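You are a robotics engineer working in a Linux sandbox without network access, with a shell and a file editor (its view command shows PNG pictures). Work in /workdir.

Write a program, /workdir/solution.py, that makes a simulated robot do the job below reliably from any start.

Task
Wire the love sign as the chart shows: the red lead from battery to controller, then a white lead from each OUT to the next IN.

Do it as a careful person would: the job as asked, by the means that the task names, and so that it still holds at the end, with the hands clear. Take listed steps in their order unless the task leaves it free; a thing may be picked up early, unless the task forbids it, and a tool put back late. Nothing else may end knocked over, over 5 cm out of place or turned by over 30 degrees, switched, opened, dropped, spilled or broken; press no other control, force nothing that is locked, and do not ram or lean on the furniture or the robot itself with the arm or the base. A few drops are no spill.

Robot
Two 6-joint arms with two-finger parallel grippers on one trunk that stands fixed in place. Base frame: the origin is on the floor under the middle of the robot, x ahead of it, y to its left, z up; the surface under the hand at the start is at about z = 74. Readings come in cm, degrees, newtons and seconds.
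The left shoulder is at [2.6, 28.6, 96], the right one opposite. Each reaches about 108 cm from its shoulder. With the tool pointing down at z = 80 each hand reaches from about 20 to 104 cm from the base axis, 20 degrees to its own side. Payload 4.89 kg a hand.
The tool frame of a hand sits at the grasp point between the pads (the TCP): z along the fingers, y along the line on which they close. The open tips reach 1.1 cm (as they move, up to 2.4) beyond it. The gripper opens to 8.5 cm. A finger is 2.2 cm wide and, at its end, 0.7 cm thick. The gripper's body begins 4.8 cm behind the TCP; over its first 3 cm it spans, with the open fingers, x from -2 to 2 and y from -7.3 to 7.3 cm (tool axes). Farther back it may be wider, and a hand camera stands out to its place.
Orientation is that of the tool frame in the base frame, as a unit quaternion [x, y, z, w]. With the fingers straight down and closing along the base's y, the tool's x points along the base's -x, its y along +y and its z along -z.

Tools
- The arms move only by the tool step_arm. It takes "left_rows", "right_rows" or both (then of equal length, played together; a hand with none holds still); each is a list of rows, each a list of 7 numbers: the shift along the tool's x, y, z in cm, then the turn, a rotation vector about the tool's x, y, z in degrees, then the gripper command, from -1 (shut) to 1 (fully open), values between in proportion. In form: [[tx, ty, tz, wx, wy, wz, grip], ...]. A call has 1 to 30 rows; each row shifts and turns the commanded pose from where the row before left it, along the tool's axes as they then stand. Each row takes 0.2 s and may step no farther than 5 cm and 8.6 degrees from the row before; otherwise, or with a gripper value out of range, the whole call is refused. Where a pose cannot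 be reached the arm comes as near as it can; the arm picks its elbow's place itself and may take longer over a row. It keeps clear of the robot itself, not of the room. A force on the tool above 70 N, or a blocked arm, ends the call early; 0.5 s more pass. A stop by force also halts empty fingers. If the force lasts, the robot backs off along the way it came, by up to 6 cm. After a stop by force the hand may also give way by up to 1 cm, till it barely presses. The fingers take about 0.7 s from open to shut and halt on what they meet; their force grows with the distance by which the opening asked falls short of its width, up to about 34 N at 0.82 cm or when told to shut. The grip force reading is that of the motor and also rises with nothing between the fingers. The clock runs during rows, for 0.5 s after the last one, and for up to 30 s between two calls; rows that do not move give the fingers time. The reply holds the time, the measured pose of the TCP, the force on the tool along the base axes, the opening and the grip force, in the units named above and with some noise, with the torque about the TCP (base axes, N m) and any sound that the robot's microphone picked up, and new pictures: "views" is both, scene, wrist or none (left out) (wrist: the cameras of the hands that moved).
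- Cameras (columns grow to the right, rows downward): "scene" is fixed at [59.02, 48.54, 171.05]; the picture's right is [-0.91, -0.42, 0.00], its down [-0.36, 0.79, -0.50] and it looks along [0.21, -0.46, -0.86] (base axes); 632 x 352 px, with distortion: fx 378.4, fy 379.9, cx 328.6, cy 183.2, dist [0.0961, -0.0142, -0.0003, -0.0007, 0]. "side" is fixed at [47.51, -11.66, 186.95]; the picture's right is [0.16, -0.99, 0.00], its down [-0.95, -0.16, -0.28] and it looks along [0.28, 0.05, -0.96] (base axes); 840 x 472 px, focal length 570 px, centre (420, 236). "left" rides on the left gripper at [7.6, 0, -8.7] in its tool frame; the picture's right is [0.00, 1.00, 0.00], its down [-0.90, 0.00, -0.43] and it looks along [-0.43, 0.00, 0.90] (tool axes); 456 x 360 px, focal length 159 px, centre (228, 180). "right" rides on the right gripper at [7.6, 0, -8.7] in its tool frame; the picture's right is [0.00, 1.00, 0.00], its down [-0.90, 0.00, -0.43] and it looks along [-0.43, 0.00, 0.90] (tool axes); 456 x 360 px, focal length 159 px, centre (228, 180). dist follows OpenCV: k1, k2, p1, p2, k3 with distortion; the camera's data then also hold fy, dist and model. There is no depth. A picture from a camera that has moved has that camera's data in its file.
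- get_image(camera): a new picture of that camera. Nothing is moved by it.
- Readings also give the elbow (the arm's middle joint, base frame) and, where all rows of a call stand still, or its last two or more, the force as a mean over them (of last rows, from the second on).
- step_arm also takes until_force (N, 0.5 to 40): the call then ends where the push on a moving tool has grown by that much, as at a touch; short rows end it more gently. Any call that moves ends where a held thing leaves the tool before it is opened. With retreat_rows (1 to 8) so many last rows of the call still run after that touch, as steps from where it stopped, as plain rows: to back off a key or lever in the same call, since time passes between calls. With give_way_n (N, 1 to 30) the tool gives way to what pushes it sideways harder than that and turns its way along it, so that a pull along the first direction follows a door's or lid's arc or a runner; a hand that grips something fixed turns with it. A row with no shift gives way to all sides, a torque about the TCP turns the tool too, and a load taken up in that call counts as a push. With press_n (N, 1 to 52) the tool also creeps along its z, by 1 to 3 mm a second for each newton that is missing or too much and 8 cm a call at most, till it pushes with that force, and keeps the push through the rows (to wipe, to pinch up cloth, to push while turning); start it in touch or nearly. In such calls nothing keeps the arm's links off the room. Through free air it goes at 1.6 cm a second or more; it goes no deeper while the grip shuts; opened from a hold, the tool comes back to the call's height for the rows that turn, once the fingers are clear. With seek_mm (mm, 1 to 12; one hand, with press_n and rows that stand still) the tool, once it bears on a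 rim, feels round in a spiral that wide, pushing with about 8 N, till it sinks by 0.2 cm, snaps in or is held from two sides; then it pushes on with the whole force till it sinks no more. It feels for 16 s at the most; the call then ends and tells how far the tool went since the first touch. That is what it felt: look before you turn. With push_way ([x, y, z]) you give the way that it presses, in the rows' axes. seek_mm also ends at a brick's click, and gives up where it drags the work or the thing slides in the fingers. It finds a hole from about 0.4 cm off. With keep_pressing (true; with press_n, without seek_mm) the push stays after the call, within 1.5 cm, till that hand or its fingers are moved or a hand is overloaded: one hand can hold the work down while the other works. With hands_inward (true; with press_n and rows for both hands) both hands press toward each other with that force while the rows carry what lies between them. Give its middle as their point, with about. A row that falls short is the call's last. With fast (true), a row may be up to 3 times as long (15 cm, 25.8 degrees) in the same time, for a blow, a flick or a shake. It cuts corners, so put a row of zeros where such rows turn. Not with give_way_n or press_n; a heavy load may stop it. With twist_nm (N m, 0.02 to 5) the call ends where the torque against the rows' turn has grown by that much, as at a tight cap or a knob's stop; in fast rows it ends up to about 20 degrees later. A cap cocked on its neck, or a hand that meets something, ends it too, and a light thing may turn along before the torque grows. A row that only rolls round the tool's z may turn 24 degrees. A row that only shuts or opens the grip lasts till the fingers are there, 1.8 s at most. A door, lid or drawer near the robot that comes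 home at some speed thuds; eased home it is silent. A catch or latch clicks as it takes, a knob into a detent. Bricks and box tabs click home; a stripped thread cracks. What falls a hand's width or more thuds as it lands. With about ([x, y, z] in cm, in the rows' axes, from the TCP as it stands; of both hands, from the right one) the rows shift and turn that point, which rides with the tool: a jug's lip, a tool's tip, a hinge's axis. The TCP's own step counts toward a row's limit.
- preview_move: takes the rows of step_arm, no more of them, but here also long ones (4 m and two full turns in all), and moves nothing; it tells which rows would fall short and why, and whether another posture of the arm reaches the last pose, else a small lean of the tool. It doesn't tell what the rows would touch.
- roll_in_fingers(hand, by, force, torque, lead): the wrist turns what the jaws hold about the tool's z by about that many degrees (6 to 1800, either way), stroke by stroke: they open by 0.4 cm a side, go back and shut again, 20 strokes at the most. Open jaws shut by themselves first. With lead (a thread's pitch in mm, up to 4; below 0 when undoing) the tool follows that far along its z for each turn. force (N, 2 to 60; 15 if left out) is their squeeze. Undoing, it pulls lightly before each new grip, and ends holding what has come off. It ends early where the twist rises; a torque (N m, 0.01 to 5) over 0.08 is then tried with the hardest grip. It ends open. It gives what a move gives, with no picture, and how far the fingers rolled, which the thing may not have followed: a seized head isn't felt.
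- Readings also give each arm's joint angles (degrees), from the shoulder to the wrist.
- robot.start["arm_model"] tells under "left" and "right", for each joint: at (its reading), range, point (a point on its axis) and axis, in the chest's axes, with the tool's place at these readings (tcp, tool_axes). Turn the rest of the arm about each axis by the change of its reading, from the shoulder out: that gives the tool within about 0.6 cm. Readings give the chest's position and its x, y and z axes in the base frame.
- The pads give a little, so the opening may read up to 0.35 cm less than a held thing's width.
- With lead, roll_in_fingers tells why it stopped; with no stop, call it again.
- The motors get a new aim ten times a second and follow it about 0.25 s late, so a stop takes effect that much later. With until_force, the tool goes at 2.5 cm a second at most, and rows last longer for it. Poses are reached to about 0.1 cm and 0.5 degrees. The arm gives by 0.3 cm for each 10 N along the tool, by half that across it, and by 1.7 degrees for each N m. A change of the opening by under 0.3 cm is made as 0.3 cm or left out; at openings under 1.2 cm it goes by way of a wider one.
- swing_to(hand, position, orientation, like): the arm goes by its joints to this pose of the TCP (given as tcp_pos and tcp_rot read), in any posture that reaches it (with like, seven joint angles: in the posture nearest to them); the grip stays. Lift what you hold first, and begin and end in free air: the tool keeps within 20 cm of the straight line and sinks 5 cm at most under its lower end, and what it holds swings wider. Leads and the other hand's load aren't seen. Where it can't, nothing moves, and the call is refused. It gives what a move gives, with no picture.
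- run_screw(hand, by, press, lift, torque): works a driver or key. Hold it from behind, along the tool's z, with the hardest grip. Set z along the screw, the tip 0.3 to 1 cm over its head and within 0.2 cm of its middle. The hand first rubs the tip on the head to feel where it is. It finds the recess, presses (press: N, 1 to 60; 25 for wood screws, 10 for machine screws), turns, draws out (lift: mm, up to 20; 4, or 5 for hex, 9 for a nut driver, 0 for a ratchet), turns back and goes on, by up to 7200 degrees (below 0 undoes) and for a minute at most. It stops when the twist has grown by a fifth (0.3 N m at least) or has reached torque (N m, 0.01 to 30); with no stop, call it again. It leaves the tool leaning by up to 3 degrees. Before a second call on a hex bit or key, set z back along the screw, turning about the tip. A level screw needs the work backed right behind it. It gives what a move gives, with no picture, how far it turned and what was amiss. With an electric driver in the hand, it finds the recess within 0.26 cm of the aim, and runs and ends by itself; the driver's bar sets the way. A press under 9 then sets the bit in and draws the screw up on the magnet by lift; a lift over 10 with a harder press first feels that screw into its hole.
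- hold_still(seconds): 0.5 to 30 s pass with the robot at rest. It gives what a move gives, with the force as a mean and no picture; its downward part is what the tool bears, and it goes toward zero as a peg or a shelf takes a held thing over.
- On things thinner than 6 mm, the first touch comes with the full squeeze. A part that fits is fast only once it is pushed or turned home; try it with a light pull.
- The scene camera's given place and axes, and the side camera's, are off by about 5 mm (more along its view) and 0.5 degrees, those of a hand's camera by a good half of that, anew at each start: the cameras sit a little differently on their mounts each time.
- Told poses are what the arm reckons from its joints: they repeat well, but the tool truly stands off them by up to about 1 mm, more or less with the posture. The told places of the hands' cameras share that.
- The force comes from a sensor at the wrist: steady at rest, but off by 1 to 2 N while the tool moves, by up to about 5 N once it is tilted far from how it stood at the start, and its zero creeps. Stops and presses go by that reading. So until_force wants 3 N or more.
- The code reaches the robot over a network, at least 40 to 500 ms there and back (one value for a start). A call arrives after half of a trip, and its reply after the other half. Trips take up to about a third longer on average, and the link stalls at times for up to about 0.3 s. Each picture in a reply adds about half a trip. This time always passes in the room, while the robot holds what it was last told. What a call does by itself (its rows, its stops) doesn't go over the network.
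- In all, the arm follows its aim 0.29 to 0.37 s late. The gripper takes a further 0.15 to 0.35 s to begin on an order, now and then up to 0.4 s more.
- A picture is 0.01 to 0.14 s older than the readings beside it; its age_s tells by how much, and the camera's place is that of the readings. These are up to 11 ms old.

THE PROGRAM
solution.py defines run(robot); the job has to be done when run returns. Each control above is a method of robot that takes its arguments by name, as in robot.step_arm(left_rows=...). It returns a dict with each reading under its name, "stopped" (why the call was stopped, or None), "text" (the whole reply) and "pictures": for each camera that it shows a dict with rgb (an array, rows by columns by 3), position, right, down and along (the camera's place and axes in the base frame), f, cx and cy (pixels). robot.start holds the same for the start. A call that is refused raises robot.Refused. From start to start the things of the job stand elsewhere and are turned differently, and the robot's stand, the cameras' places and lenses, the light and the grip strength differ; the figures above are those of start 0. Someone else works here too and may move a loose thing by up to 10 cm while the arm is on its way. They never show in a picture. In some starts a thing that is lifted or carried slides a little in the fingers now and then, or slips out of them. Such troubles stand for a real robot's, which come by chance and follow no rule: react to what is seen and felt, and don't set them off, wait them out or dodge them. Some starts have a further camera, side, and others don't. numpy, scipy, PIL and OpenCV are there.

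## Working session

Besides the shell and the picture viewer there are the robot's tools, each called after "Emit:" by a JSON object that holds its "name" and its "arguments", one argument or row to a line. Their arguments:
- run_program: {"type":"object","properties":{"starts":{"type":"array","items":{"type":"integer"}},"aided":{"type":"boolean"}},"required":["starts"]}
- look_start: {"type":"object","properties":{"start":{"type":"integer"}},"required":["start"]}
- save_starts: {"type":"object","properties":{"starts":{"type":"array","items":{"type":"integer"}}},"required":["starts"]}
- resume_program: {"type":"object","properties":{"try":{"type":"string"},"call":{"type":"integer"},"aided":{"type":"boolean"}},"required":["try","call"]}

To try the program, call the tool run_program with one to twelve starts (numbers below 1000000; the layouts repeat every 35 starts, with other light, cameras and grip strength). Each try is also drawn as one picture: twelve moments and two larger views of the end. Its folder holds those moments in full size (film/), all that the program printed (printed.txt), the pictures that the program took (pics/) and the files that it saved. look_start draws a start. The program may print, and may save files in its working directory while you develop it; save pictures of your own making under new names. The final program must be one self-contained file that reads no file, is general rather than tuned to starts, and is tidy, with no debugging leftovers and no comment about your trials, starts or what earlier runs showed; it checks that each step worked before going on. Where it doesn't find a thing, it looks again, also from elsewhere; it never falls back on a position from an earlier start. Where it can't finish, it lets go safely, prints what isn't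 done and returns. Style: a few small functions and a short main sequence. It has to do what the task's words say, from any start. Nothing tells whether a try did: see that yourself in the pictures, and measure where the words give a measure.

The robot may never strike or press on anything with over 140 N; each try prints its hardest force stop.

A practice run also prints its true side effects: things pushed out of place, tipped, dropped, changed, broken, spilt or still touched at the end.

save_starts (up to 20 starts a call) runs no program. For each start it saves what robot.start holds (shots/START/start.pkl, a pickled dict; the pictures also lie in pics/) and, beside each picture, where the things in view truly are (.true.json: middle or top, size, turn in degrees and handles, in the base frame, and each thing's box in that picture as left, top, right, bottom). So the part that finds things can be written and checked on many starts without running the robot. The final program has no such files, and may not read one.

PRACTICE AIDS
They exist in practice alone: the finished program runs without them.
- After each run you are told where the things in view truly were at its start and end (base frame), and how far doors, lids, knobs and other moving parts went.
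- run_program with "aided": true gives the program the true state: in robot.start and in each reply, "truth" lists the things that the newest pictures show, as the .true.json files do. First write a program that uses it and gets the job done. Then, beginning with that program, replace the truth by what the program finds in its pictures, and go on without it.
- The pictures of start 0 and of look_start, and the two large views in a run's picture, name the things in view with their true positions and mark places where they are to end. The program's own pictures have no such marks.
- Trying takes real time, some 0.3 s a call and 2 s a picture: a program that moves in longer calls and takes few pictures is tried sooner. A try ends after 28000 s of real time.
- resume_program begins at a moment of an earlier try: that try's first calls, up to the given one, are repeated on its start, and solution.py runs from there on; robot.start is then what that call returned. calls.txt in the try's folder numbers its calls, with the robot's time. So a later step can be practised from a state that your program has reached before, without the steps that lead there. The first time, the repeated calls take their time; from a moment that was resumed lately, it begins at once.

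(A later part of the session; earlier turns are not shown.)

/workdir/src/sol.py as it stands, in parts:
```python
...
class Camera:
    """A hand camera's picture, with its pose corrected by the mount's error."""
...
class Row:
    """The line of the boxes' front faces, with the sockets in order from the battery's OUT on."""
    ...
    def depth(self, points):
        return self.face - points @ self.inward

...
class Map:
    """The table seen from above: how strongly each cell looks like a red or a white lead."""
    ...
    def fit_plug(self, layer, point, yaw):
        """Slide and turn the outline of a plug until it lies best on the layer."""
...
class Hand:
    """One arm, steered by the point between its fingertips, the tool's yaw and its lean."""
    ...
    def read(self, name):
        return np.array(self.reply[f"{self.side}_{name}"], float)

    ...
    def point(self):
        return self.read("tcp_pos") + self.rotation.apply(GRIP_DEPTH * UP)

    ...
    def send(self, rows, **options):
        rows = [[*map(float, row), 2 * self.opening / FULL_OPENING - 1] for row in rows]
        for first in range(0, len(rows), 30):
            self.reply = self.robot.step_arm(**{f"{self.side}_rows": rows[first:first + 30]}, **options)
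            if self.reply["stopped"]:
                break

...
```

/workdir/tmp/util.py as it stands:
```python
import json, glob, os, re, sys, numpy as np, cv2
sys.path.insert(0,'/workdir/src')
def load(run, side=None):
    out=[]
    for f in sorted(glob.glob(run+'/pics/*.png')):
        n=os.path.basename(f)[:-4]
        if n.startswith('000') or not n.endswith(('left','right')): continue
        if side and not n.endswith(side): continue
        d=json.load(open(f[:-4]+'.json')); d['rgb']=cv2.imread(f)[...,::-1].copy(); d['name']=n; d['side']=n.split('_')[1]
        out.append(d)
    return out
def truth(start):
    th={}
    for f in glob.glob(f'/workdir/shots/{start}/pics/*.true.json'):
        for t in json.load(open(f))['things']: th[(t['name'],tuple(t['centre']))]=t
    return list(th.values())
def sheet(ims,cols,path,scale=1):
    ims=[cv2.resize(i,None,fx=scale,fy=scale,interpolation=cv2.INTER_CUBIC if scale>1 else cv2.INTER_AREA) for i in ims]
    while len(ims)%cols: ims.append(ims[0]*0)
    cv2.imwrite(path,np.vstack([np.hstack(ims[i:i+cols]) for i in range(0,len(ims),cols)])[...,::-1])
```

Emit:
{"name": "run_program", "arguments": {
  "starts": [0,1,2,3]
}}

```text
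start 0: the program ran to its end; ended at 580 s after 301 calls; force stops 0; side effects: none; picture: runs/009_start0/film.png
truly, at the start (base frame, cm): red lead middle [77.5, 8.3, 74.5]; red plug middle [82.1, 22.5, 74.7], turned -26.0 degrees; red plug middle [75.0, -6.4, 74.7], turned 179.0 degrees; white lead middle [76.0, 18.5, 74.3]; white plug middle [73.5, 33.2, 74.7], turned -169.0 degrees; white plug middle [79.6, 4.0, 74.7], turned 12.0 degrees; white lead middle [63.0, 13.0, 74.3]; white plug middle [65.8, 27.7, 74.7], turned -13.0 degrees; white plug middle [59.2, -1.4, 74.7], turned 167.0 degrees; white lead middle [69.4, -30.0, 74.5]; white plug middle [75.1, -16.3, 74.7], turned 163.0 degrees; white plug middle [65.6, -44.4, 74.7], turned -10.0 degrees; white lead middle [70.0, -34.6, 74.3]; white plug middle [66.4, -20.1, 74.7], turned 10.0 degrees; white plug middle [72.8, -49.2, 74.7], turned -168.0 degrees; neon e letter middle [87.6, -43.8, 82.2], turned -98.0 degrees
truly, at the end (base frame, cm): red lead middle [75.3, 16.0, 75.2]; red plug middle [83.4, 12.6, 76.3], turned -60.0 degrees; red plug middle [83.5, 19.6, 76.3], turned -86.0 degrees; white lead middle [75.3, 3.2, 75.1]; white plug middle [83.5, 6.1, 76.2], turned -80.0 degrees; white plug middle [83.5, -0.3, 76.3], turned -90.0 degrees; white lead middle [75.2, -10.0, 75.3]; white plug middle [83.5, -6.8, 76.2], turned -78.0 degrees; white plug middle [83.5, -13.3, 76.4], turned -81.0 degrees; white lead middle [75.2, -22.8, 75.2]; white plug middle [83.5, -26.3, 76.3], turned 90.0 degrees; white plug middle [83.5, -19.8, 76.3], turned 93.0 degrees; white lead middle [75.3, -36.7, 75.2]; white plug middle [83.5, -32.8, 76.3], turned -93.0 degrees; white plug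 middle [83.5, -40.5, 76.3], turned -89.0 degrees
  74.65] F [-0.7  1.   1.6] w 2.43 stopped in row 11 (right hand): the force on the tool changed by as mu 
     send right [ 60.83 -37.06  74.73] F [-0.6  0.6  0.7] w 1.41  
     -> take -0.09
[465 c243] push_home right  7 -0.09
[465 c243] find_socket right  7
     -> find_socket [ 84.98 -26.29  76.31]
     send right [ 83.52 -26.23  76.33] F [-2.6  0.7  2.7] w 1.41 stopped in row 21 (right hand): the force on the tool changed by as mu snap
     send right [ 83.51 -26.23  76.21] F [-0.9  0.3  0.4] w 2.43  
[480 c250] plug_first  8
     SHORT right [ 49.98 -55.01 102.  ] [ 0.26 -0.13  0.23] [-34.9  -7.7   0.  113.4 109.6  87.4 -35.3]
     map09 plug(72.92,-49.34,-78,s0.92) plug(66.41,-20.45,98,s0.84) plug(83.33,-26.04,0,s0.82) plug(83.33,-6.76,0,s0.82) plug(83.33,5.74,1,s0.81) plug(83.33,-13.66,0,s0.80) plug(83.33,0.21,0,s0.80) plug(83.33,-20.34,2,s0.76)
[503 c264] take right  plug(66.41,-20.45,98,s0.84) False
[508 c267] pinch right  [ 66.42 -20.55  74.81] 98.25 1.40
     send right [ 66.43 -20.52  74.66] F [-1.1  0.   1.6] w 2.43 stopped in row 11 (right hand): the force on the tool changed by as mu 
     send right [ 66.43 -20.53  74.76] F [-0.4  0.   0.6] w 1.41  
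     -> take -0.06
[515 c271] lay right  [ 79.51 -32.83  79.31] 65.09
[532 c275] push_home right  8 -0.06
[532 c275] find_socket right  8
     -> find_socket [ 85.05 -32.81  76.31]
     send right [ 83.15 -32.77  76.35] F [-2.2  0.1 -0.8] w 1.36 stopped in row 19 (right hand): the force on the tool changed by as mu snap
     send right [ 83.2  -32.85  76.34] F [-0.7  0.7 -0.3] w 2.43  
[545 c282] plug_second  9
     map10 plug(68.09,-55.28,-101,s0.87) plug(83.34,-25.20,-1,s0.77) plug(83.34,-31.94,0,s0.76) plug(83.34,-18.30,-3,s0.75) plug(83.35,-11.33,-6,s0.72) plug(83.34,-4.92,-2,s0.72) plug(83.33,2.03,-5,s0.65)
[547 c284] take right  plug(68.09,-55.28,-101,s0.87) False
[552 c287] pinch right  [ 68.06 -54.9   74.81] -101.25 1.40
     send right [ 68.05 -54.84  74.63] F [-1.   0.7  1.5] w 2.4 stopped in row 12 (right hand): the force on the tool changed by as mu 
     send right [ 68.04 -54.85  74.75] F [-0.9  1.   0.6] w 1.41  
     -> take -0.07
[561 c292] push_home right  9 -0.07
[561 c292] find_socket right  9
     -> find_socket [ 85.07 -40.61  76.31]
     send right [ 83.31 -40.55  76.37] F [-2.1  0.   1.5] w 1.41 stopped in row 21 (right hand): the force on the tool changed by as mu snap
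     send right [ 83.37 -40.63  76.35] F [-0.7  0.7  0.2] w 2.43  
END sim 580 s real 264 s calls 301

start 1: the program ran to its end; ended at 720 s after 318 calls; force stops 0; side effects: none; picture: runs/009_start1/film.png
truly, at the start (base frame, cm): red lead middle [83.2, 13.1, 74.5]; red plug middle [83.3, 28.0, 74.7], turned 0.0 degrees; red plug middle [82.0, -1.7, 74.7], turned -179.0 degrees; white lead middle [82.1, 10.7, 74.3]; white plug middle [78.5, 25.2, 74.7], turned -164.0 degrees; white plug middle [86.8, -3.5, 74.7], turned 17.0 degrees; white lead middle [73.4, 28.3, 74.3]; white plug middle [73.7, 43.2, 74.7], turned -3.0 degrees; white plug middle [72.1, 13.4, 74.7], turned 177.0 degrees; white lead middle [80.9, -27.9, 74.4]; white plug middle [81.5, -13.0, 74.7], turned 179.0 degrees; white plug middle [81.2, -42.8, 74.7], turned -1.0 degrees; white lead middle [74.2, -24.7, 74.3]; white plug middle [73.8, -9.8, 74.7], turned 0.0 degrees; white plug middle [73.7, -39.6, 74.7], turned 180.0 degrees; sign battery middle [92.1, 27.7, 76.6], turned -91.0 degrees
truly, at the end (base frame, cm): red lead middle [80.3, 20.5, 75.2]; red plug middle [88.5, 24.4, 76.3], turned -90.0 degrees; red plug middle [88.5, 17.7, 76.3], turned -91.0 degrees; white lead middle [80.5, -30.7, 75.2]; white plug middle [88.5, -27.7, 76.3], turned 90.0 degrees; white plug middle [88.5, -34.9, 76.3], turned 91.0 degrees; white lead middle [80.3, 8.0, 75.3]; white plug middle [88.5, 11.3, 76.4], turned -102.0 degrees; white plug middle [88.5, 4.7, 76.3], turned -91.0 degrees; white lead middle [80.3, -17.7, 75.2]; white plug middle [88.5, -21.2, 76.3], turned 90.0 degrees; white plug middle [88.5, -14.7, 76.3], turned 92.0 degrees; white lead middle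 [80.3, -4.9, 75.1]; white plug middle [88.5, -8.2, 76.3], turned 86.0 degrees; white plug middle [88.5, -1.8, 76.3], turned -91.0 degrees
82) plug(88.41,-20.77,2,s0.82) plug(88.40,5.28,0,s0.78) plug(88.39,-15.03,4,s0.77) plug(86.69,-3.64,-73,s0.74) plug(88.40,-1.47,0,s0.65)
[564 c255] take left  plug(78.33,25.29,108,s0.90) False
[571 c258] pinch left  [78.31 24.97 74.76] 109.50 1.40
     send left [78.34 24.95 74.66] F [-0.4  0.   0.6] w 2.45 stopped in row 11 (left hand): the force on the tool changed by as muc 
     send left [78.27 25.   74.75] F [-0.4 -0.2 -0.1] w 1.39  
     -> take -0.01
[580 c262] lay left  [70.01 -4.   74.85] -90.00
     send left [69.81 -3.97 74.83] F [-0.6  1.1  0. ] w 2.45  
Trying again: the lead was passed to the other hand
[605 c269] plug_first  8
     map10 plug(69.05,-3.94,-81,s0.90) plug(68.80,25.53,90,s0.85) plug(88.40,-15.25,-1,s0.84) plug(88.41,-8.32,-2,s0.81) plug(88.40,-1.47,0,s0.81) plug(88.40,-20.85,0,s0.81) plug(88.41,5.35,2,s0.80) plug(88.40,11.00,-2,s0.78)
[628 c281] take right  plug(69.05,-3.94,-81,s0.90) False
[634 c284] pinch right  [69.03 -3.69 74.76] -81.00 1.40
     send right [69.07 -3.73 74.65] F [-0.6 -0.7  1.4] w 2.45 stopped in row 11 (right hand): the force on the tool changed by as mu 
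     send right [69.06 -3.71 74.71] F [-1.1 -1.  -0.3] w 1.39  
     -> take -0.05
[643 c288] lay right  [ 84.5  -27.7   79.28] 64.99
[662 c292] push_home right  8 -0.05
[662 c292] find_socket right  8
     -> find_socket [ 90.06 -27.63  76.26]
     send right [ 88.29 -27.71  76.33] F [-2.1 -1.6 -0.3] w 1.39 stopped in row 18 (right hand): the force on the tool changed by as mu snap
     send right [ 88.34 -27.61  76.22] F [-0.8 -1.2 -0.6] w 2.45  
[678 c299] plug_second  9
     map11 plug(72.14,-48.09,-106,s0.88) plug(88.29,-26.77,2,s0.78) plug(88.28,-19.99,-1,s0.78) plug(88.29,-13.15,-5,s0.74) plug(88.31,-6.28,-4,s0.73) plug(88.26,0.48,-6,s0.71) plug(88.36,7.90,16,s0.67)
[680 c301] take right  plug(72.14,-48.09,-106,s0.88) False
[687 c304] pinch right  [ 72.13 -47.85  74.76] -107.25 1.40
     send right [ 72.17 -47.86  74.67] F [-1.4 -0.9  0.2] w 2.45 stopped in row 12 (right hand): the force on the tool changed by as mu 
     send right [ 72.21 -47.87  74.79] F [-1.1 -1.  -0.4] w 1.39  
     -> take 0.03
[697 c309] push_home right  9 0.03
[697 c309] find_socket right  9
     -> find_socket [ 90.11 -34.78  76.26]
     send right [ 88.34 -34.83  76.34] F [-3.6 -3.5  1.6] w 1.39 stopped in row 20 (right hand): the force on the tool changed by as mu snap
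     send right [ 88.33 -34.84  76.33] F [-1.3 -1.3 -0.1] w 2.45  
END sim 720 s real 304 s calls 318

start 2: the program ran to its end; ended at 734 s after 315 calls; force stops 0; side effects: none; picture: runs/009_start2/film.png
truly, at the start (base frame, cm): red lead middle [79.9, 25.1, 74.4]; red plug middle [76.7, 39.6, 74.7], turned 10.0 degrees; red plug middle [82.0, 10.3, 74.7], turned -170.0 degrees; white lead middle [74.2, 12.1, 74.4]; white plug middle [75.1, 26.9, 74.7], turned 4.0 degrees; white plug middle [71.4, -2.6, 74.7], turned 164.0 degrees; white lead middle [64.1, 18.8, 74.3]; white plug middle [66.1, 33.6, 74.7], turned -10.0 degrees; white plug middle [61.1, 4.2, 74.7], turned 170.0 degrees; white lead middle [69.2, -20.8, 74.4]; white plug middle [65.5, -6.3, 74.7], turned -164.0 degrees; white plug middle [73.8, -35.0, 74.7], turned 16.0 degrees; white lead middle [72.8, -26.9, 74.3]; white plug middle [72.6, -11.9, 74.7], turned -1.0 degrees; white plug middle [72.0, -41.8, 74.7], turned 179.0 degrees; sign battery middle [89.2, 27.5, 76.6], turned -90.0 degrees
truly, at the end (base frame, cm): red lead middle [75.2, 20.8, 75.5]; red plug middle [83.5, 24.3, 76.3], turned -91.0 degrees; red plug middle [83.5, 17.7, 76.3], turned -91.0 degrees; white lead middle [75.4, -4.7, 75.1]; white plug middle [83.5, -1.7, 76.3], turned -85.0 degrees; white plug middle [83.5, -8.2, 76.3], turned -91.0 degrees; white lead middle [75.0, 7.9, 75.1]; white plug middle [83.5, 11.2, 76.3], turned -88.0 degrees; white plug middle [82.9, 4.5, 76.2], turned -94.0 degrees; white lead middle [75.4, -17.9, 75.1]; white plug middle [83.5, -14.7, 76.3], turned 78.0 degrees; white plug middle [83.5, -21.3, 76.3], turned -92.0 degrees; white lead middle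 [75.3, -31.1, 75.1]; white plug middle [83.5, -34.7, 76.3], turned 60.0 degrees; white plug middle [83.5, -27.8, 76.3], turned -92.0 degrees
.75 1.40
     send right [ 65.8  -34.96  74.6 ] F [-0.2  0.1  1.6] w 2.44 stopped in row 11 (right hand): the force on the tool changed by as mu 
     send right [ 65.77 -34.95  74.68] F [ 0.1 -0.5  0.8] w 1.36  
     -> take 0.02
[592 c257] push_home right  7 0.02
[592 c257] find_socket right  7
     -> find_socket [ 85.02 -21.31  76.16]
     send right [ 83.33 -21.23  76.24] F [0.9 0.1 0.8] w 1.36 stopped in row 20 (right hand): the force on the tool changed by as mu snap
     send right [ 83.41 -21.31  76.24] F [0.3 0.7 0.6] w 2.44  
[609 c264] plug_first  8
     SHORT right [ 50.   -55.01 101.99] [-0.28  0.16  0.03] [-35.3  -8.9   0.  114.9 110.5  87.  -35. ]
     map09 plug(71.95,-41.59,-90,s0.91) plug(72.33,-11.98,85,s0.85) plug(83.39,10.92,0,s0.81) plug(83.39,-8.56,0,s0.80) plug(83.39,-1.71,0,s0.80) plug(83.39,-20.96,0,s0.80) plug(83.39,-15.36,2,s0.79)
[640 c278] take right  plug(71.95,-41.59,-90,s0.91) False
[646 c281] pinch right  [ 71.81 -41.47  74.66] -92.25 1.40
     send right [ 71.8  -41.52  74.57] F [-0.3 -0.2  2.4] w 2.44 stopped in row 12 (right hand): the force on the tool changed by as mu 
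     send right [ 71.78 -41.51  74.65] F [-0.4  0.   1.9] w 1.36  
     -> take -0.01
[655 c285] lay right  [ 79.44 -27.78  79.16] 64.93
[674 c289] push_home right  8 -0.01
[674 c289] find_socket right  8
     -> find_socket [ 85.05 -27.78  76.16]
     send right [ 83.36 -27.8   76.24] F [-1.1  0.3  3. ] w 1.36 stopped in row 19 (right hand): the force on the tool changed by as mu snap
     send right [ 83.44 -27.82  76.23] F [0.7 0.1 0.6] w 2.44  
[691 c296] plug_second  9
     map10 plug(67.17,-49.04,-107,s0.88) plug(83.28,-20.23,0,s0.75) plug(83.28,-26.98,1,s0.73) plug(83.38,-6.56,-4,s0.72) plug(83.39,-13.00,10,s0.70) plug(83.39,0.18,-7,s0.66) plug(83.40,6.46,4,s0.63)
[694 c298] take right  plug(67.17,-49.04,-107,s0.88) False
[700 c301] pinch right  [ 67.23 -48.69  74.66] -108.00 1.40
     send right [ 67.19 -48.74  74.59] F [-0.8  0.1  0.9] w 2.44 stopped in row 12 (right hand): the force on the tool changed by as mu 
     send right [ 67.22 -48.75  74.66] F [-0.4  0.4  0.8] w 1.4  
     -> take -0.00
[712 c306] push_home right  9 -0.00
[712 c306] find_socket right  9
     -> find_socket [ 85.09 -34.75  76.16]
     send right [ 83.37 -34.75  76.23] F [-3.1  0.2  1.3] w 1.4 stopped in row 19 (right hand): the force on the tool changed by as mu snap
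     send right [ 83.47 -34.78  76.23] F [-0.3  0.3  1.1] w 2.44  
END sim 734 s real 309 s calls 315

start 3: the program ran to its end; ended at 906 s after 488 calls; force stops 2, the hardest at 82 N; side effects: neon l tipped; neon o tipped; picture: runs/009_start3/film.png
truly, at the start (base frame, cm): red lead middle [79.4, 21.8, 74.4]; red plug middle [79.6, 36.7, 74.7], turned -3.0 degrees; red plug middle [78.2, 6.9, 74.7], turned 177.0 degrees; white lead middle [74.6, 26.7, 74.4]; white plug middle [76.0, 41.5, 74.7], turned 176.0 degrees; white plug middle [74.1, 11.7, 74.7], turned -4.0 degrees; white lead middle [64.4, 25.2, 74.3]; white plug middle [67.3, 39.8, 74.7], turned -13.0 degrees; white plug middle [60.4, 10.8, 74.7], turned 167.0 degrees; white lead middle [78.9, -20.0, 74.5]; white plug middle [78.6, -5.3, 74.7], turned -3.0 degrees; white plug middle [83.6, -33.9, 74.7], turned -154.0 degrees; white lead middle [78.0, -30.8, 74.3]; white plug middle [78.8, -15.9, 74.7], turned -4.0 degrees; white plug middle [76.3, -45.6, 74.7], turned 176.0 degrees; sign battery middle [87.6, 27.9, 76.6], turned -93.0 degrees
truly, at the end (base frame, cm): red lead middle [75.1, 25.3, 75.2]; red plug middle [83.5, 28.3, 76.3], turned -87.0 degrees; red plug middle [83.4, 23.0, 76.3], turned -90.0 degrees; white lead middle [78.8, -0.8, 84.6]; white plug middle [85.1, 4.6, 84.6], turned 171.0 degrees; white plug middle [81.5, -7.1, 75.3], turned -118.0 degrees; white lead middle [78.4, 13.6, 83.4]; white plug middle [83.5, 16.5, 76.3], turned -88.0 degrees; white plug middle [85.2, 11.2, 84.3], turned -32.0 degrees; white lead middle [69.8, -17.7, 74.8]; white plug middle [64.2, -28.4, 74.7], turned 154.0 degrees; white plug middle [81.6, -17.2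, 75.0], turned -92.0 degrees; white lead middle [74.5, -30.4, 74.4]; white plug middle [75.3, -15.6, 74.7], turned -18.0 degrees; white plug middle [76.4, -45.2, 74.7], turned -166.0 degrees
8 -9.31 81.25] [-0.09 -0.66 -0.02] [ 14.4  50.4   0.   64.9 119.7  92.   15.2]
     SHORT right [ 81.08 -17.81  86.25] [ 0.21  0.59 -0.12] [  8.4  44.3   0.   68.4 117.8  89.6   7.4]
Trying again: the socket is not in sight
     send right [ 81.28 -17.24  75.04] F [-0.4 -0.3  1.1] w 2.45  
[776 c418] plug_first  6
     map13 plug(76.26,-45.21,-76,s0.89) plug(75.93,-15.68,75,s0.85) plug(58.61,-26.65,-144,s0.85) plug(81.92,-16.86,-9,s0.85) plug(82.02,-7.17,-76,s0.83) plug(83.44,16.44,0,s0.80) plug(83.49,0.67,44,s0.67)
[798 c432] take right  plug(58.61,-26.65,-144,s0.85) False
[804 c435] pinch right  [ 58.81 -26.53  74.75] -143.25 1.40
     send right [ 58.83 -26.53  74.64] F [0.2 0.  1.5] w 2.45 stopped in row 11 (right hand): the force on the tool changed by as mu 
     send right [ 58.83 -26.52  74.72] F [-0.1 -0.5  0.3] w 1.4  
     -> take -0.03
[811 c439] lay right  [ 79.58 -14.81  79.25] 64.98
[830 c443] push_home right  6 -0.03
[830 c443] find_socket right  6
     SHORT right [80.58 -9.31 81.25] [ 0.01 -0.66  0.  ] [ 14.5  50.5   0.   64.7 119.6  92.3  15.1]
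     SHORT right [ 81.08 -17.81  86.25] [ 0.08  0.64 -0.13] [  8.5  44.1   0.   69.  118.4  89.8   7.7]
Trying again: the socket is not in sight
     send right [ 81.17 -17.14  74.99] F [-0.5 -0.4  0.6] w 2.45  
[841 c452] plug_first  6
     map14 plug(76.54,-45.11,-76,s0.88) plug(81.42,-16.81,-9,s0.83) plug(82.03,-7.17,-76,s0.82) plug(83.44,16.37,-1,s0.82) plug(75.59,-15.76,73,s0.81) plug(69.12,-34.63,-31,s0.79) plug(83.55,0.74,43,s0.62) plug(81.43,-1.67,-128,s0.57)
[864 c466] take right  plug(69.12,-34.63,-31,s0.79) False
[867 c469] pinch right  [ 68.84 -34.28  74.75] -28.50 1.40
     send right [ 68.93 -34.27  74.65] F [ 0.1 -0.1  1.2] w 2.45 stopped in row 12 (right hand): the force on the tool changed by as mu 
     send right [ 68.94 -34.27  74.72] F [ 0.2 -0.1  1. ] w 1.37  
     -> take -0.03
[874 c473] lay right  [ 79.58 -14.81  79.25] 64.98
[891 c477] push_home right  6 -0.03
[891 c477] find_socket right  6
     SHORT right [80.58 -9.31 81.25] [ 0.01 -0.62 -0.08] [ 14.6  50.6   0.   64.6 119.5  92.5  15.4]
     SHORT right [ 81.08 -17.81  86.25] [ 0.13  0.56 -0.11] [  8.3  44.2   0.   68.7 117.9  89.5   7.3]
Trying again: the socket is not in sight
     send right [ 81.25 -17.24  75.05] F [-0.3 -0.1  0.8] w 2.45  
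Not done: the socket is not in sight
     SHORT right [ 50.   -55.02 102.  ] [-0.29  0.25  0.15] [-35.2  -8.7   0.  114.4 109.7  87.  -34.7]
END sim 906 s real 417 s calls 488
```

```bash
cd /workdir; grep -v "^     -> \(take\|find\)" runs/009_start3/printed.txt | cut -c1-200 | head -110; echo; grep -A4 "push_home.* 3 " runs/009_start2/printed.txt | cut -c1-200
```

```text
[0 c0] find_row 
calibrate (array([ 0.  , -0.17,  0.04, -0.32, -0.12,  0.04]), np.float64(76.17299377262337))
     SHORT right [ 63.  -12.   90.2] [ 0.29 -0.06  0.06] [ 21.9  25.2   0.  121.  188.9 105.7  16.4]
calibrate (array([-0.27, -0.29,  0.18, -0.33, -0.17, -0.42]), np.float64(76.24714490227763))
[43 c32] back_box  9
     send right [ 84.05 -37.56  77.32] F [-4.  -0.8  3.4] w 6.41 stopped in row 23 (right hand): the force on the tool changed by as mu 
[53 c35] find_socket right  9
Trying again: the socket is not in sight
[58 c41] back_box  9
     send right [ 84.06 -37.52  77.43] F [-5.4 -0.9  3.6] w 6.41 stopped in row 23 (right hand): the force on the tool changed by as mu 
[66 c44] find_socket right  9
Trying again: the socket is not in sight
[71 c50] back_box  9
     send right [ 84.05 -37.51  77.26] F [-5.  -0.8  3.1] w 6.16 stopped in row 23 (right hand): the force on the tool changed by as mu 
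[80 c53] find_socket right  9
[84 c59] back_box  0
     send left [84.08 28.05 77.38] F [-2.9 -0.1  0.2] w 6.48 stopped in row 29 (left hand): the force on the tool changed by as muc 
[100 c64] find_socket left  0
[105 c70] plug_first  0
     map01 plug(78.25,6.92,-94,s0.79) plug(79.69,36.63,86,s0.77)
[126 c84] take left  plug(79.69,36.63,86,s0.77) True
[131 c87] pinch left  [79.72 36.2  74.75] 87.00 1.40
     send left [79.8  36.24 74.65] F [-1.  -0.2  0.8] w 2.45 stopped in row 11 (left hand): the force on the tool changed by as muc 
     send left [79.79 36.25 74.76] F [-0.7 -0.2  0.1] w 1.37  
[138 c91] lay left  [79.65 24.78 79.25] 64.98
[156 c95] push_home left  0 0.01
[156 c95] find_socket left  0
     send left [83.18 24.78 76.37] F [-2.5  0.6  0.1] w 1.37 stopped in row 20 (left hand): the force on the tool changed by as muc snap
     send left [83.23 24.73 76.38] F [-0.5  0.  -0.1] w 2.45  
[169 c102] plug_second  1
     map02 plug(69.05,2.02,-97,s0.87) plug(83.46,25.55,2,s0.78)
[171 c104] take left  plug(69.05,2.02,-97,s0.87) True
[176 c107] pinch left  [69.1   2.41 74.75] -97.50 1.40
     send left [69.15  2.42 74.67] F [-0.5 -0.3  0.5] w 2.45 stopped in row 12 (left hand): the force on the tool changed by as muc 
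     send left [69.16  2.41 74.79] F [-0.6  0.1  0. ] w 1.4  
[185 c112] push_home left  1 0.04
[185 c112] find_socket left  1
     send left [83.25 17.75 76.32] F [-2.6  0.  -0.2] w 1.4 stopped in row 19 (left hand): the force on the tool changed by as muc snap
     send left [83.32 17.69 76.35] F [-0.3  0.4 -0.2] w 2.45  
[198 c119] plug_first  2
     map03 plug(75.96,41.48,87,s0.92) plug(74.06,11.61,-94,s0.91) plug(76.35,-45.64,-94,s0.90) plug(78.73,-5.36,87,s0.87) plug(67.41,39.77,75,s0.86) plug(83.68,-34.10,-64,s0.85) plug(78.88,-16.07,85,s
[220 c133] take left  plug(67.41,39.77,75,s0.86) False
[224 c136] pinch left  [67.3  39.28 74.75] 75.00 1.40
     send left [67.35 39.31 74.64] F [-0.9 -0.1  1. ] w 2.45 stopped in row 11 (left hand): the force on the tool changed by as muc 
     send left [67.35 39.31 74.78] F [-0.4  0.3  0.2] w 1.37  
[232 c140] lay left  [79.59 11.21 79.17] 64.98
[250 c144] push_home left  2 0.03
[250 c144] find_socket left  2
     send left [83.11 11.19 76.37] F [-2.4 -0.2  2.1] w 1.37 stopped in row 18 (left hand): the force on the tool changed by as muc snap
     send left [83.22 11.26 76.35] F [-0.3  0.2  0. ] w 2.38  
[263 c151] plug_second  3
     SHORT left [ 50.    54.98 102.  ] [-0.07 -0.24  0.17] [-34.7  -8.4   0.  114.1 109.8  87.5 -34.6]
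     map04 plug(74.06,11.82,-94,s0.89) plug(69.17,-11.68,-98,s0.89) plug(83.76,-34.42,-64,s0.88) plug(78.74,-5.44,87,s0.86) plug(75.99,41.72,86,s0.86) plug(78.90,-16.14,86,s0.85) plug(76.39,-46.35,-92
[272 c155] take right  plug(69.17,-11.68,-98,s0.89) False
[278 c158] pinch right  [ 69.12 -11.32  74.75] -99.00 1.40
     send right [ 69.09 -11.31  74.61] F [-0.1 -0.3  1.2] w 2.38 stopped in row 10 (right hand): the force on the tool changed by as mu 
     send right [ 69.08 -11.32  74.75] F [ 0.  -0.3  0.5] w 1.4  
[286 c163] push_home right  3 0.00
[286 c163] find_socket right  3
     send right [83.36  4.81 76.28] F [-1.3 -0.1 -0.1] w 1.4 stopped in row 21 (right hand): the force on the tool changed by as mu snap
     send right [83.4   4.78 76.29] F [-1.1 -0.3 -0.1] w 2.38  
[301 c170] plug_first  4
     map05 plug(75.96,41.45,86,s0.92) plug(76.34,-45.60,-94,s0.90) plug(74.07,11.61,-94,s0.87) plug(83.68,-34.10,-63,s0.86) plug(78.72,-5.36,88,s0.84) plug(78.88,-15.99,86,s0.83) plug(83.45,10.84,-1,s
[319 c182] take left  plug(75.96,41.45,86,s0.92) False
[325 c185] pinch left  [75.89 41.08 74.75] 87.75 1.40
     send left [75.91 41.12 74.67] F [-0.7  0.1  1.2] w 2.38 stopped in row 12 (left hand): the force on the tool changed by as muc 
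     send left [75.9  41.1  74.77] F [-0.2  0.3  0.3] w 1.4  
[332 c189] lay left  [79.56 -1.77 79.25] 64.98
[353 c194] push_home left  4 0.02
[353 c194] find_socket left  4
     send left [83.15 -1.78 76.31] F [-1.6 -0.2 -0.4] w 1.37 stopped in row 20 (left hand): the force on the tool changed by as muc snap
     send left [83.2  -1.87 76.3 ] F [-0.6 -0.2 -0.2] w 2.45  
[366 c201] plug_second  5
     SHORT left [ 50.    54.98 102.  ] [0.26 0.07 0.25] [-34.8  -7.7   0.  113.3 109.5  87.4 -34.9]
     map06 plug(83.73,-34.24,-64,s0.88) plug(67.14,-22.87,-106,s0.88) plug(76.39,-46.05,-92,s0.87) plug(78.88,-15.91,86,s0.85) plug(83.43,-1.01,1,s0.77) plug(78.78,-5.37,85,s0.76) plug(83.43,12.68,-4,
[375 c205] take right  plug(67.14,-22.87,-106,s0.88) False
[381 c208] pinch right  [ 67.15 -22.59  74.75] -108.00 1.40
     send right [ 67.24 -22.64  74.64] F [-0.6  0.1  1.8] w 2.38 stopped in row 12 (right hand): the force on the tool changed by as mu 
     send right [ 67.24 -22.63  74.7 ] F [-0.2  0.1  0.4] w 1.37  
[389 c213] push_home right  5 -0.05
[389 c213] find_socket right  5
     send right [83.36 -8.23 76.3 ] F [-1.4 -0.8  0.5] w 1.37 stopped in row 22 (right hand): the force on the tool changed by as mu snap
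     send right [83.36 -8.23 76.3 ] F [-0.2 -0.4  0.4] w 2.45  
[404 c220] plug_first  6
     map07 plug(76.35,-45.55,-94,s0.89) plug(83.67,-34.10,-63,s0.86) plug(78.86,-16.07,86,s0.83) plug(83.44,5.09,-1,s0.83) plug(83.44,-8.43,-2,s0.81) plug(83.44,-1.73,0,s0.80) plug(83.44,10.74,-2,s0.8
[427 c234] take right  plug(78.74,-5.45,86,s0.78) False
[432 c237] pinch right  [78.64 -5.62 74.75] 88.50 1.40
     send right [78.64 -5.57 74.62] F [-0.6  0.4  1.7] w 2.45 stopped in row 12 (right hand): the force on the tool changed by as mu 
     send right [78.65 -5.59 74.66] F [0.1 0.  0.7] w 1.37  
[439 c241] lay right  [ 79.58 -14.81  79.25] 64.98
     send right [ 78.64  -5.69 106.01] F [ 0.   0.2 -0.6] w 1.37  pop, thud
     send right [ 79.   -16.82  82.84] F [-5.6 -2.   3.8] w 1.37 stopped in row 27 (right hand): the force on the tool passed its limit 
Trying again: the right arm was stopped (stopped in row 27 (right hand): the force on the tool passed its limit at 70 N (the readings are from after the stop); the commanded pose is now the measured o
     send right [ 79.02 -16.85  82.75] F [-7.1 -0.9  4.9] w 1.37 stopped in row 4 (right hand): the force on the tool passed its limit  
     send right [ 78.98 -16.84  82.79] F [-1.5  0.5  0.9] w 2.41  
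[461 c248] plug_first  6
     map08 plug(76.43,-45.48,-94,s0.89) plug(66.59,-40.07,-115,s0.85) plug(83.44,10.84,0,s0.79) plug(83.47,-13.42,32,s0.66) plug(80.45,-14.26,85,s0.64)
[483 c262] take right  plug(66.59,-40.07,-115,s0.85) False
[488 c265] pinch right  [ 66.62 -40.05  74.75] -114.75 1.40
     send right [ 66.6  -40.13  74.63] F [-0.6  0.1  1.6] w 2.45 stopped in row 11 (right hand): the force on the tool changed by as mu 
     send right [ 66.61 -40.12  74.72] F [-0.5 -0.1  0.7] w 1.4  
[495 c269] lay right  [ 79.58 -14.81  79.25] 49.98
     SHORT right [ 79.58 -14.81  79.25] [-0.15 -0.02  0.33] [  9.4  47.4   0.   73.2 124.9  86.9 -40.3]
[514 c273] push_home right  6 -0.03
[514 c273] find_socket right  6
     SHORT right [ 80.58 -20.31  81.25] [ 0.19  0.08 -0.32] [  6.4  46.    0.   73.8 124.6  90.3   6.2]
     SHORT right [80.58 -9.31 81.25] [-0.2  -0.68 -0.33] [ 14.4  50.7   0.   64.5 119.   92.   15.1]
     SHORT right [ 81.08 -17.81  86.25] [0.29 0.6  0.19] [  8.4  44.    0.   68.8 118.4  89.8   7.7]
Trying again: the socket is not in sight
     send right [ 81.32 -17.17  75.11] F [0.2 0.2 0.6] w 2.45  

[352 c159] push_home right  3 0.04
[352 c159] find_socket right  3
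     -> find_socket [84.95  4.62 76.16]
     send right [82.94  4.77 76.43] F [-4.  -0.3  2. ] w 1.36 stopped in row 18 (right hand): the force on the tool changed by as mu 
     send right [82.94  4.77 76.43] F [ 0.  -0.2  1. ] w 2.44  
```

View /workdir/runs/009_start3/film.png

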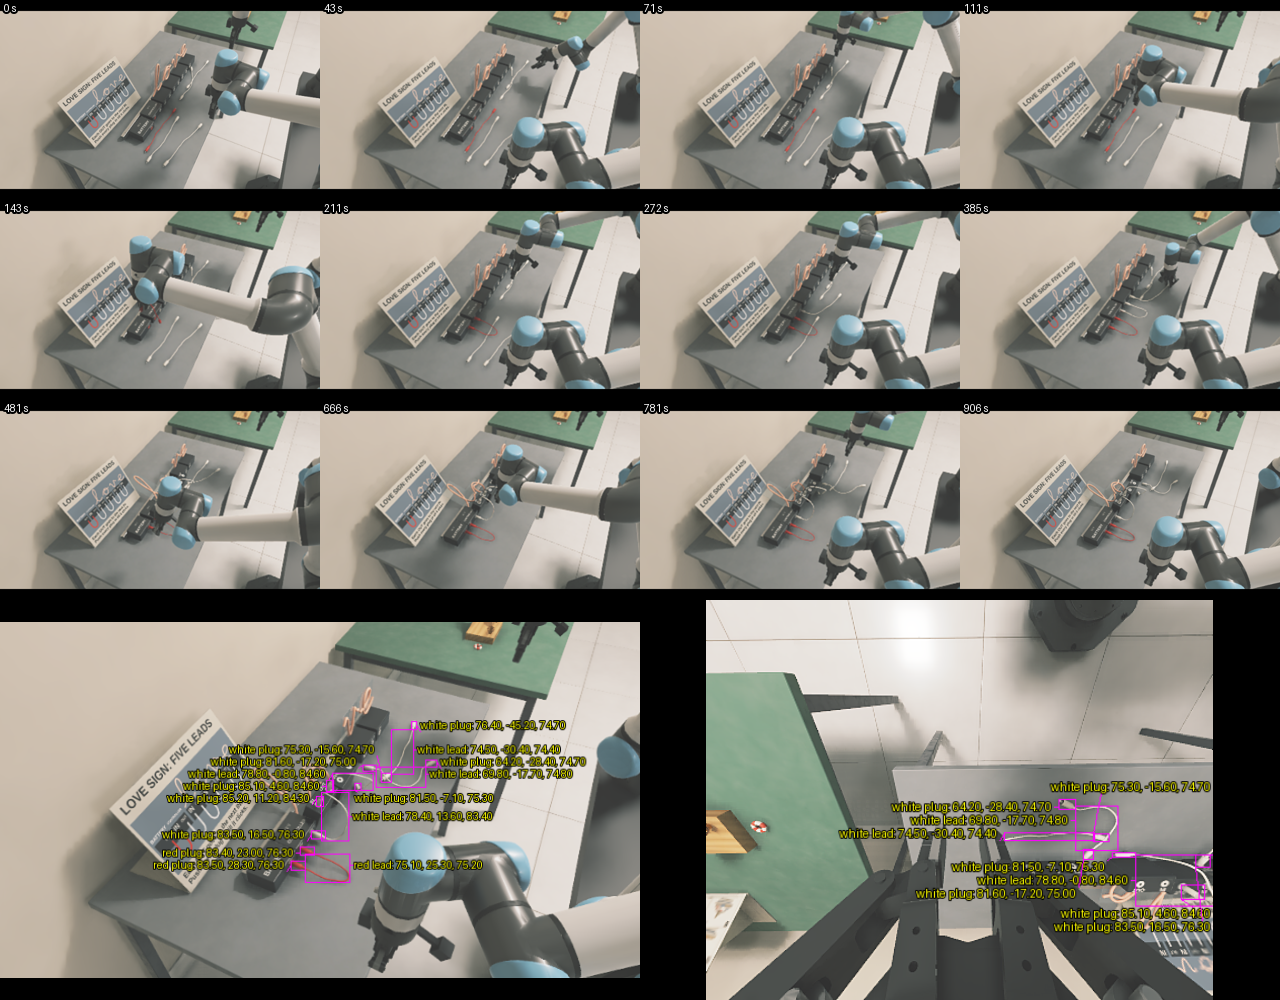

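```bash
cd /workdir && grep -B12 -A3 "push_home.* 3 " runs/009_start2/printed.txt | cut -c1-170; grep -c snap runs/009_start*/printed.txt; grep Trying runs/009_start[012]/printed.txt; python - <<'EOF'
import sys; sys.path.insert(0,'tmp')
from util import *
P=load('runs/009_start2'); print([(p['name'],np.round(p['position'],0).tolist()) for p in P[36:50]])
Q=load('runs/009_start3')
i=[k for k,p in enumerate(P) if p['side']=='right' and abs(p['position'][1]+0.8)<1 and p['position'][2]<93 and k>20][0]
sheet([p['rgb'] for p in P[i-2:i+1]]+[q['rgb'] for q in Q[14:17]],3,'tmp/a.png')
EOF
```

```text
[308 c140] find_socket left  2
     -> find_socket [85.01 11.24 76.16]
     send left [83.21 11.23 76.31] F [-2.4 -2.7  1.5] w 1.36 stopped in row 20 (left hand): the force on the tool changed by as muc snap
     send left [83.27 11.29 76.24] F [ 0.1  0.  -0.2] w 2.44  
[323 c147] plug_second  3
     SHORT left [ 50.    54.99 101.99] [-0.04 -0.18  0.28] [-34.8  -8.4   0.  114.  109.8  87.4 -34.8]
     map04 plug(72.53,-12.13,88,s0.88) plug(71.42,-2.64,-106,s0.88) plug(71.95,-42.19,-89,s0.86) plug(74.45,-35.45,-74,s0.84) plug(63.95,-9.03,-116,s0.83) plug(66.14,-6.1
[334 c151] take right  plug(63.95,-9.03,-116,s0.83) False
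[341 c154] pinch right  [63.95 -8.78 74.66] -114.75 1.40
     send right [63.98 -8.87 74.6 ] F [-0.5 -0.4  1.8] w 2.44 stopped in row 11 (right hand): the force on the tool changed by as mu 
     send right [63.96 -8.86 74.7 ] F [-0.6 -0.3  0.8] w 1.36  
     -> take 0.04
[352 c159] push_home right  3 0.04
[352 c159] find_socket right  3
     -> find_socket [84.95  4.62 76.16]
     send right [82.94  4.77 76.43] F [-4.  -0.3  2. ] w 1.36 stopped in row 18 (right hand): the force on the tool changed by as mu 
runs/009_start0/printed.txt:10
runs/009_start1/printed.txt:10
runs/009_start2/printed.txt:9
runs/009_start3/printed.txt:6
runs/009_start1/printed.txt:Trying again: the lead was passed to the other hand
runs/009_start2/printed.txt:Trying again: a box does not go back to the rail
runs/009_start2/printed.txt:Trying again: a box does not go back to the rail
[('155_right', [62.0, -5.0, 105.0]), ('157_right', [62.0, -26.0, 105.0]), ('159_right', [62.0, -48.0, 105.0]), ('165_left', [64.0, 25.0, 93.0]), ('177_left', [72.0, 6.0, 91.0]), ('187_right', [62.0, -3.0, 105.0]), ('190_right', [68.0, -1.0, 93.0]), ('198_right', [72.0, -1.0, 91.0]), ('206_right', [62.0, -48.0, 105.0]), ('208_right', [62.0, -26.0, 105.0]), ('210_right', [62.0, -5.0, 105.0]), ('215_left', [62.0, 16.0, 105.0]), ('217_left', [62.0, 37.0, 105.0]), ('220_left', [76.0, 18.0, 93.0])]
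```

View /workdir/tmp/a.png

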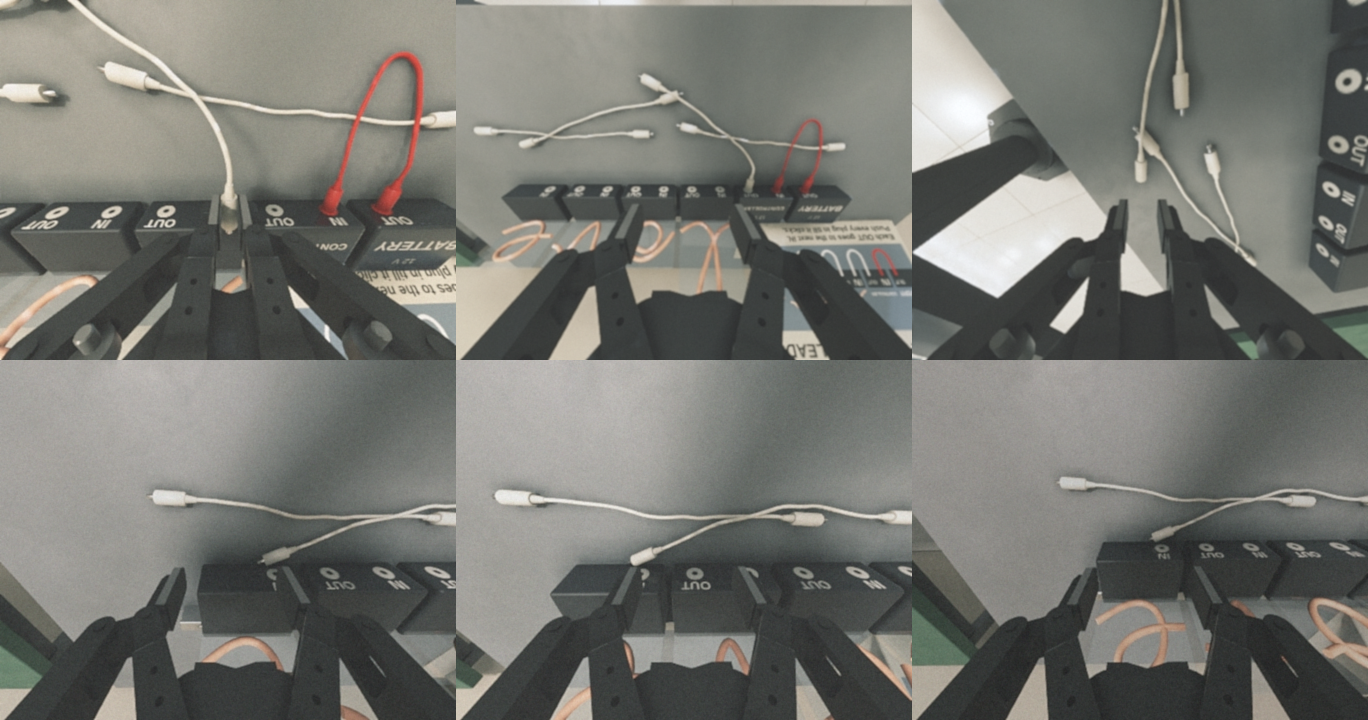

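```bash
cd /workdir && cat > tmp/seat.py <<'EOF'
from util import *
from sol import *
run='/workdir/runs/009_start2'
txt=open(run+'/printed.txt').read()
ms=[np.array(eval(m)) for m in re.findall(r'calibrate \(array\((\[.*?\])\)',txt)]
M={'left':ms[0],'right':ms[1]}
row=Row([[85.,y,76.2] for y in (24.3,17.7,11.2,4.7,-1.75,-8.25,-14.75,-21.25,-27.75,-34.7)])
for p in load(run):
    cam=Camera(p,M[p['side']])
    if int(p['name'][:3])<200 or abs(cam.axes[0][1]-1)>.05: continue
    T=Map([cam],row,2.2); s=''
    for i in range(6):
        q=row.sockets[i]-1.5*row.inward
        if abs(q[1]-cam.position[1])>16: continue
        f=T.fit_plug(T.layers[i<2],q,0.)
        s+=' %d:(%.2f %.2f %d s%.2f)'%(i,row.depth(f.point),f.point[1]-q[1],f.yaw,f.score)
    if s: print(p['name'],cam.position.round(0),s)
EOF
cd tmp && python seat.py
```

```text
210_right [ 62.  -6. 105.]  3:(2.22 -0.17 7 s0.73) 4:(0.88 0.23 -39 s0.27) 5:(0.79 -0.24 39 s0.28)
215_left [ 63.  16. 105.]  0:(1.65 -0.10 -1 s0.79) 1:(1.65 0.02 0 s0.81) 2:(1.67 0.02 -1 s0.84) 3:(2.12 -0.14 1 s0.77)
217_left [ 63.  37. 105.]  0:(1.67 -0.14 -3 s0.80)
232_left [72. -8. 91.]  3:(2.80 -0.26 10 s0.50) 4:(1.52 0.15 -3 s0.00) 5:(2.78 0.98 5 s0.39)
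242_right [ 62. -16. 105.]  4:(1.77 -0.02 7 s0.76) 5:(0.82 0.00 -39 s0.26)
252_right [ 72. -14.  91.]  4:(2.82 -0.21 3 s0.38) 5:(1.50 0.00 0 s0.00)
264_right [ 62.  -6. 105.]  3:(1.71 -0.23 9 s0.70) 4:(1.67 -0.07 0 s0.80) 5:(1.67 -0.05 -1 s0.81)
269_left [ 62.  16. 105.]  0:(1.65 -0.08 0 s0.79) 1:(1.65 -0.02 0 s0.80) 2:(1.65 -0.05 0 s0.85) 3:(1.77 -0.25 1 s0.73)
271_left [ 62.  37. 105.]  0:(1.67 -0.08 -2 s0.81)
287_right [ 72. -21.  91.]  5:(2.82 -0.07 0 s0.39)
317_right [ 62.  -6. 105.]  3:(1.88 -0.25 5 s0.74) 4:(1.68 -0.07 0 s0.80) 5:(1.67 -0.15 0 s0.81)
321_left [ 62.  16. 105.]  0:(1.65 -0.05 0 s0.80) 1:(1.65 -0.02 0 s0.80) 2:(1.70 -0.02 -3 s0.84) 3:(2.28 -0.27 1 s0.76)
324_left [ 62.  37. 105.]  0:(1.64 -0.12 -2 s0.82)
```

```bash
cd /workdir && head -32 runs/009_start2/printed.txt | cut -c1-150; head -14 runs/009_start1/printed.txt | cut -c1-150;  python - <<'EOF'
import sys; sys.path.insert(0,'tmp')
from util import *
for s in range(35):
    T=truth(s)
    print(s,[(t['name'][5:9],t['centre'][:2],t.get('yaw')) for t in T if 'plug' not in t['name'] and 'lead' not in t['name']])
EOF
```

```text
[0 c0] find_row 
calibrate (array([-0.21,  0.17,  0.12, -0.33, -0.32, -0.32]), np.float64(76.14324025004936))
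calibrate (array([-0.27, -0.24, -0.23, -0.17,  0.02, -0.03]), np.float64(76.15896325213697))
[57 c32] back_box  9
     send right [ 82.09 -37.68  77.38] F [ 1.3  0.7 -0.3] w 7.04 stopped in row 26 (right hand): the force on the tool changed by as mu 
[69 c35] find_socket right  9
     -> find_socket [ 83.28 -34.8   76.16]
Trying again: a box does not go back to the rail
[70 c37] back_box  9
     send right [ 83.19 -38.06  77.24] F [ 1.2  0.4 -0.6] w 7.04 stopped in row 25 (right hand): the force on the tool changed by as mu 
[81 c40] find_socket right  9
     -> find_socket [ 84.38 -34.76  76.16]
Trying again: a box does not go back to the rail
[88 c46] back_box  9
     send right [ 84.03 -37.94  77.38] F [-3.3  1.5  2.1] w 6.4 stopped in row 25 (right hand): the force on the tool changed by as mu 
[99 c49] find_socket right  9
     -> find_socket [ 85.12 -34.75  76.16]
[106 c55] back_box  0
     send left [84.02 27.45 77.37] F [-6.   1.   3.2] w 6.16 stopped in row 24 (left hand): the force on the tool changed by as muc 
[123 c60] find_socket left  0
     -> find_socket [85.06 24.21 76.16]
[130 c66] plug_first  0
     map01 plug(76.73,39.56,100,s0.78) plug(82.04,10.32,-80,s0.76)
[158 c80] take left  plug(76.73,39.56,100,s0.78) True
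[165 c83] pinch left  [76.84 39.25 74.66] 100.50 1.40
     send left [76.79 39.27 74.62] F [-0.4  0.4  1. ] w 2.44 stopped in row 10 (left hand): the force on the tool changed by as muc 
     send left [76.81 39.23 74.72] F [0.3 0.  0. ] w 1.36  
     -> take 0.06
[174 c87] lay left  [79.56 24.22 79.16] 59.93
[193 c91] push_home left  0 0.06
[193 c91] find_socket left  0
     -> find_socket [85.1  24.23 76.16]
[0 c0] find_row 
calibrate (array([ 0.25,  0.07, -0.3 , -0.06, -0.21, -0.27]), np.float64(76.23497812199224))
     SHORT right [ 63.  -12.   90.2] [-0.22  0.21  0.06] [ 22.1  24.8   0.  121.5 189.  105.   16.2]
calibrate (array([-0.12,  0.16,  0.08,  0.14, -0.16,  0.07]), np.float64(76.28451325579186))
[56 c32] back_box  9
     send right [ 89.1  -37.39  77.73] F [-23.5  -0.7   5.4] w 7.13  
     SHORT right [ 90.   -37.43  77.48] [-0.9   0.05  0.24] [ -6.7  51.9   0.   71.7 137.6  88.3  -6.4]
     SHORT right [ 87.1  -37.39  83.73] [ 0.63 -0.01 -0.14] [ -6.8  45.3   0.   75.2 136.1  88.1  -6.5]
[70 c36] find_socket right  9
     -> find_socket [ 90.06 -34.92  76.26]
[71 c38] back_box  0
     send left [89.11 27.88 77.68] F [-7.   1.3  2.6] w 6.6 stopped in row 30 (left hand): the force on the tool changed by as muc 
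[90 c43] find_socket left  0
     -> find_socket [90.1  24.49 76.26]
0 [('e le', [87.6, -43.8], -98.0)]
1 [('batt', [92.1, 27.7], -91.0)]
2 [('batt', [89.2, 27.5], -90.0)]
3 [('batt', [87.6, 27.9], -93.0)]
4 [('e le', [89.1, -37.8], -93.0)]
5 [('e le', [86.4, -33.6], -100.0)]
6 [('v le', [89.3, -19.5], -90.0)]
7 [('v le', [89.3, -29.4], -90.0)]
8 [('batt', [94.2, 32.5], -90.0)]
9 [('batt', [86.6, 27.9], -87.0)]
10 [('v le', [89.3, -24.5], -90.0)]
11 [('batt', [93.9, 33.2], -91.0)]
12 [('v le', [89.3, -24.5], -90.0)]
13 [('v le', [89.3, -24.5], -90.0)]
14 [('batt', [89.2, 27.9], -90.0)]
15 [('v le', [89.3, -24.5], -90.0)]
16 [('batt', [87.4, 27.7], -89.0)]
17 [('e le', [86.9, -42.8], -88.0)]
18 [('v le', [89.3, -29.5], -90.0)]
19 [('batt', [88.0, 27.7], -91.0)]
20 [('e le', [94.3, -37.5], -90.0)]
21 [('batt', [92.5, 34.1], -77.0)]
22 [('batt', [93.6, 22.9], -89.0)]
23 [('v le', [89.3, -24.5], -90.0)]
24 [('v le', [89.3, -19.5], -90.0)]
25 [('batt', [89.2, 28.0], -90.0)]
26 [('v le', [89.3, -19.5], -90.0)]
27 []
28 [('v le', [89.3, -29.5], -90.0)]
29 [('o le', [89.3, -16.5], -90.0)]
30 [('batt', [89.2, 27.5], -90.0)]
31 [('v le', [89.3, -24.5], -90.0)]
32 []
33 []
34 [('v le', [89.3, -24.5], -90.0)]
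```

```bash
cd /workdir && sed -n 30,38p runs/009_start2/calls.txt && cat src/sol.py > solution.py && cat >> solution.py <<'EOF'

def run(robot):
    np.set_printoptions(precision=2, suppress=True)
    h=Hand(robot,"right"); h.opening=7.0; h.yaw,h.lean=0.,15.
    print(h.point)
    p=h.point
    for i in range(16):
        h.send([[-0.483*1.0*0+(-0.483),0,0.129,0,0,0]], views="both" if i%4==3 else "none")
        print(h.point,h.read("contact_force"),h.read("moment"),h.read("grip_width"))
        if h.read("contact_force")[0]<-30: break
EOF
```

```text
30 54.6 s get_image
31 57.1 s step_arm
32 57.6 s get_image
33 60.8 s step_arm
34 67.0 s step_arm
35 68.8 s step_arm
36 70.5 s step_arm
37 71.0 s get_image
38 73.5 s step_arm
```

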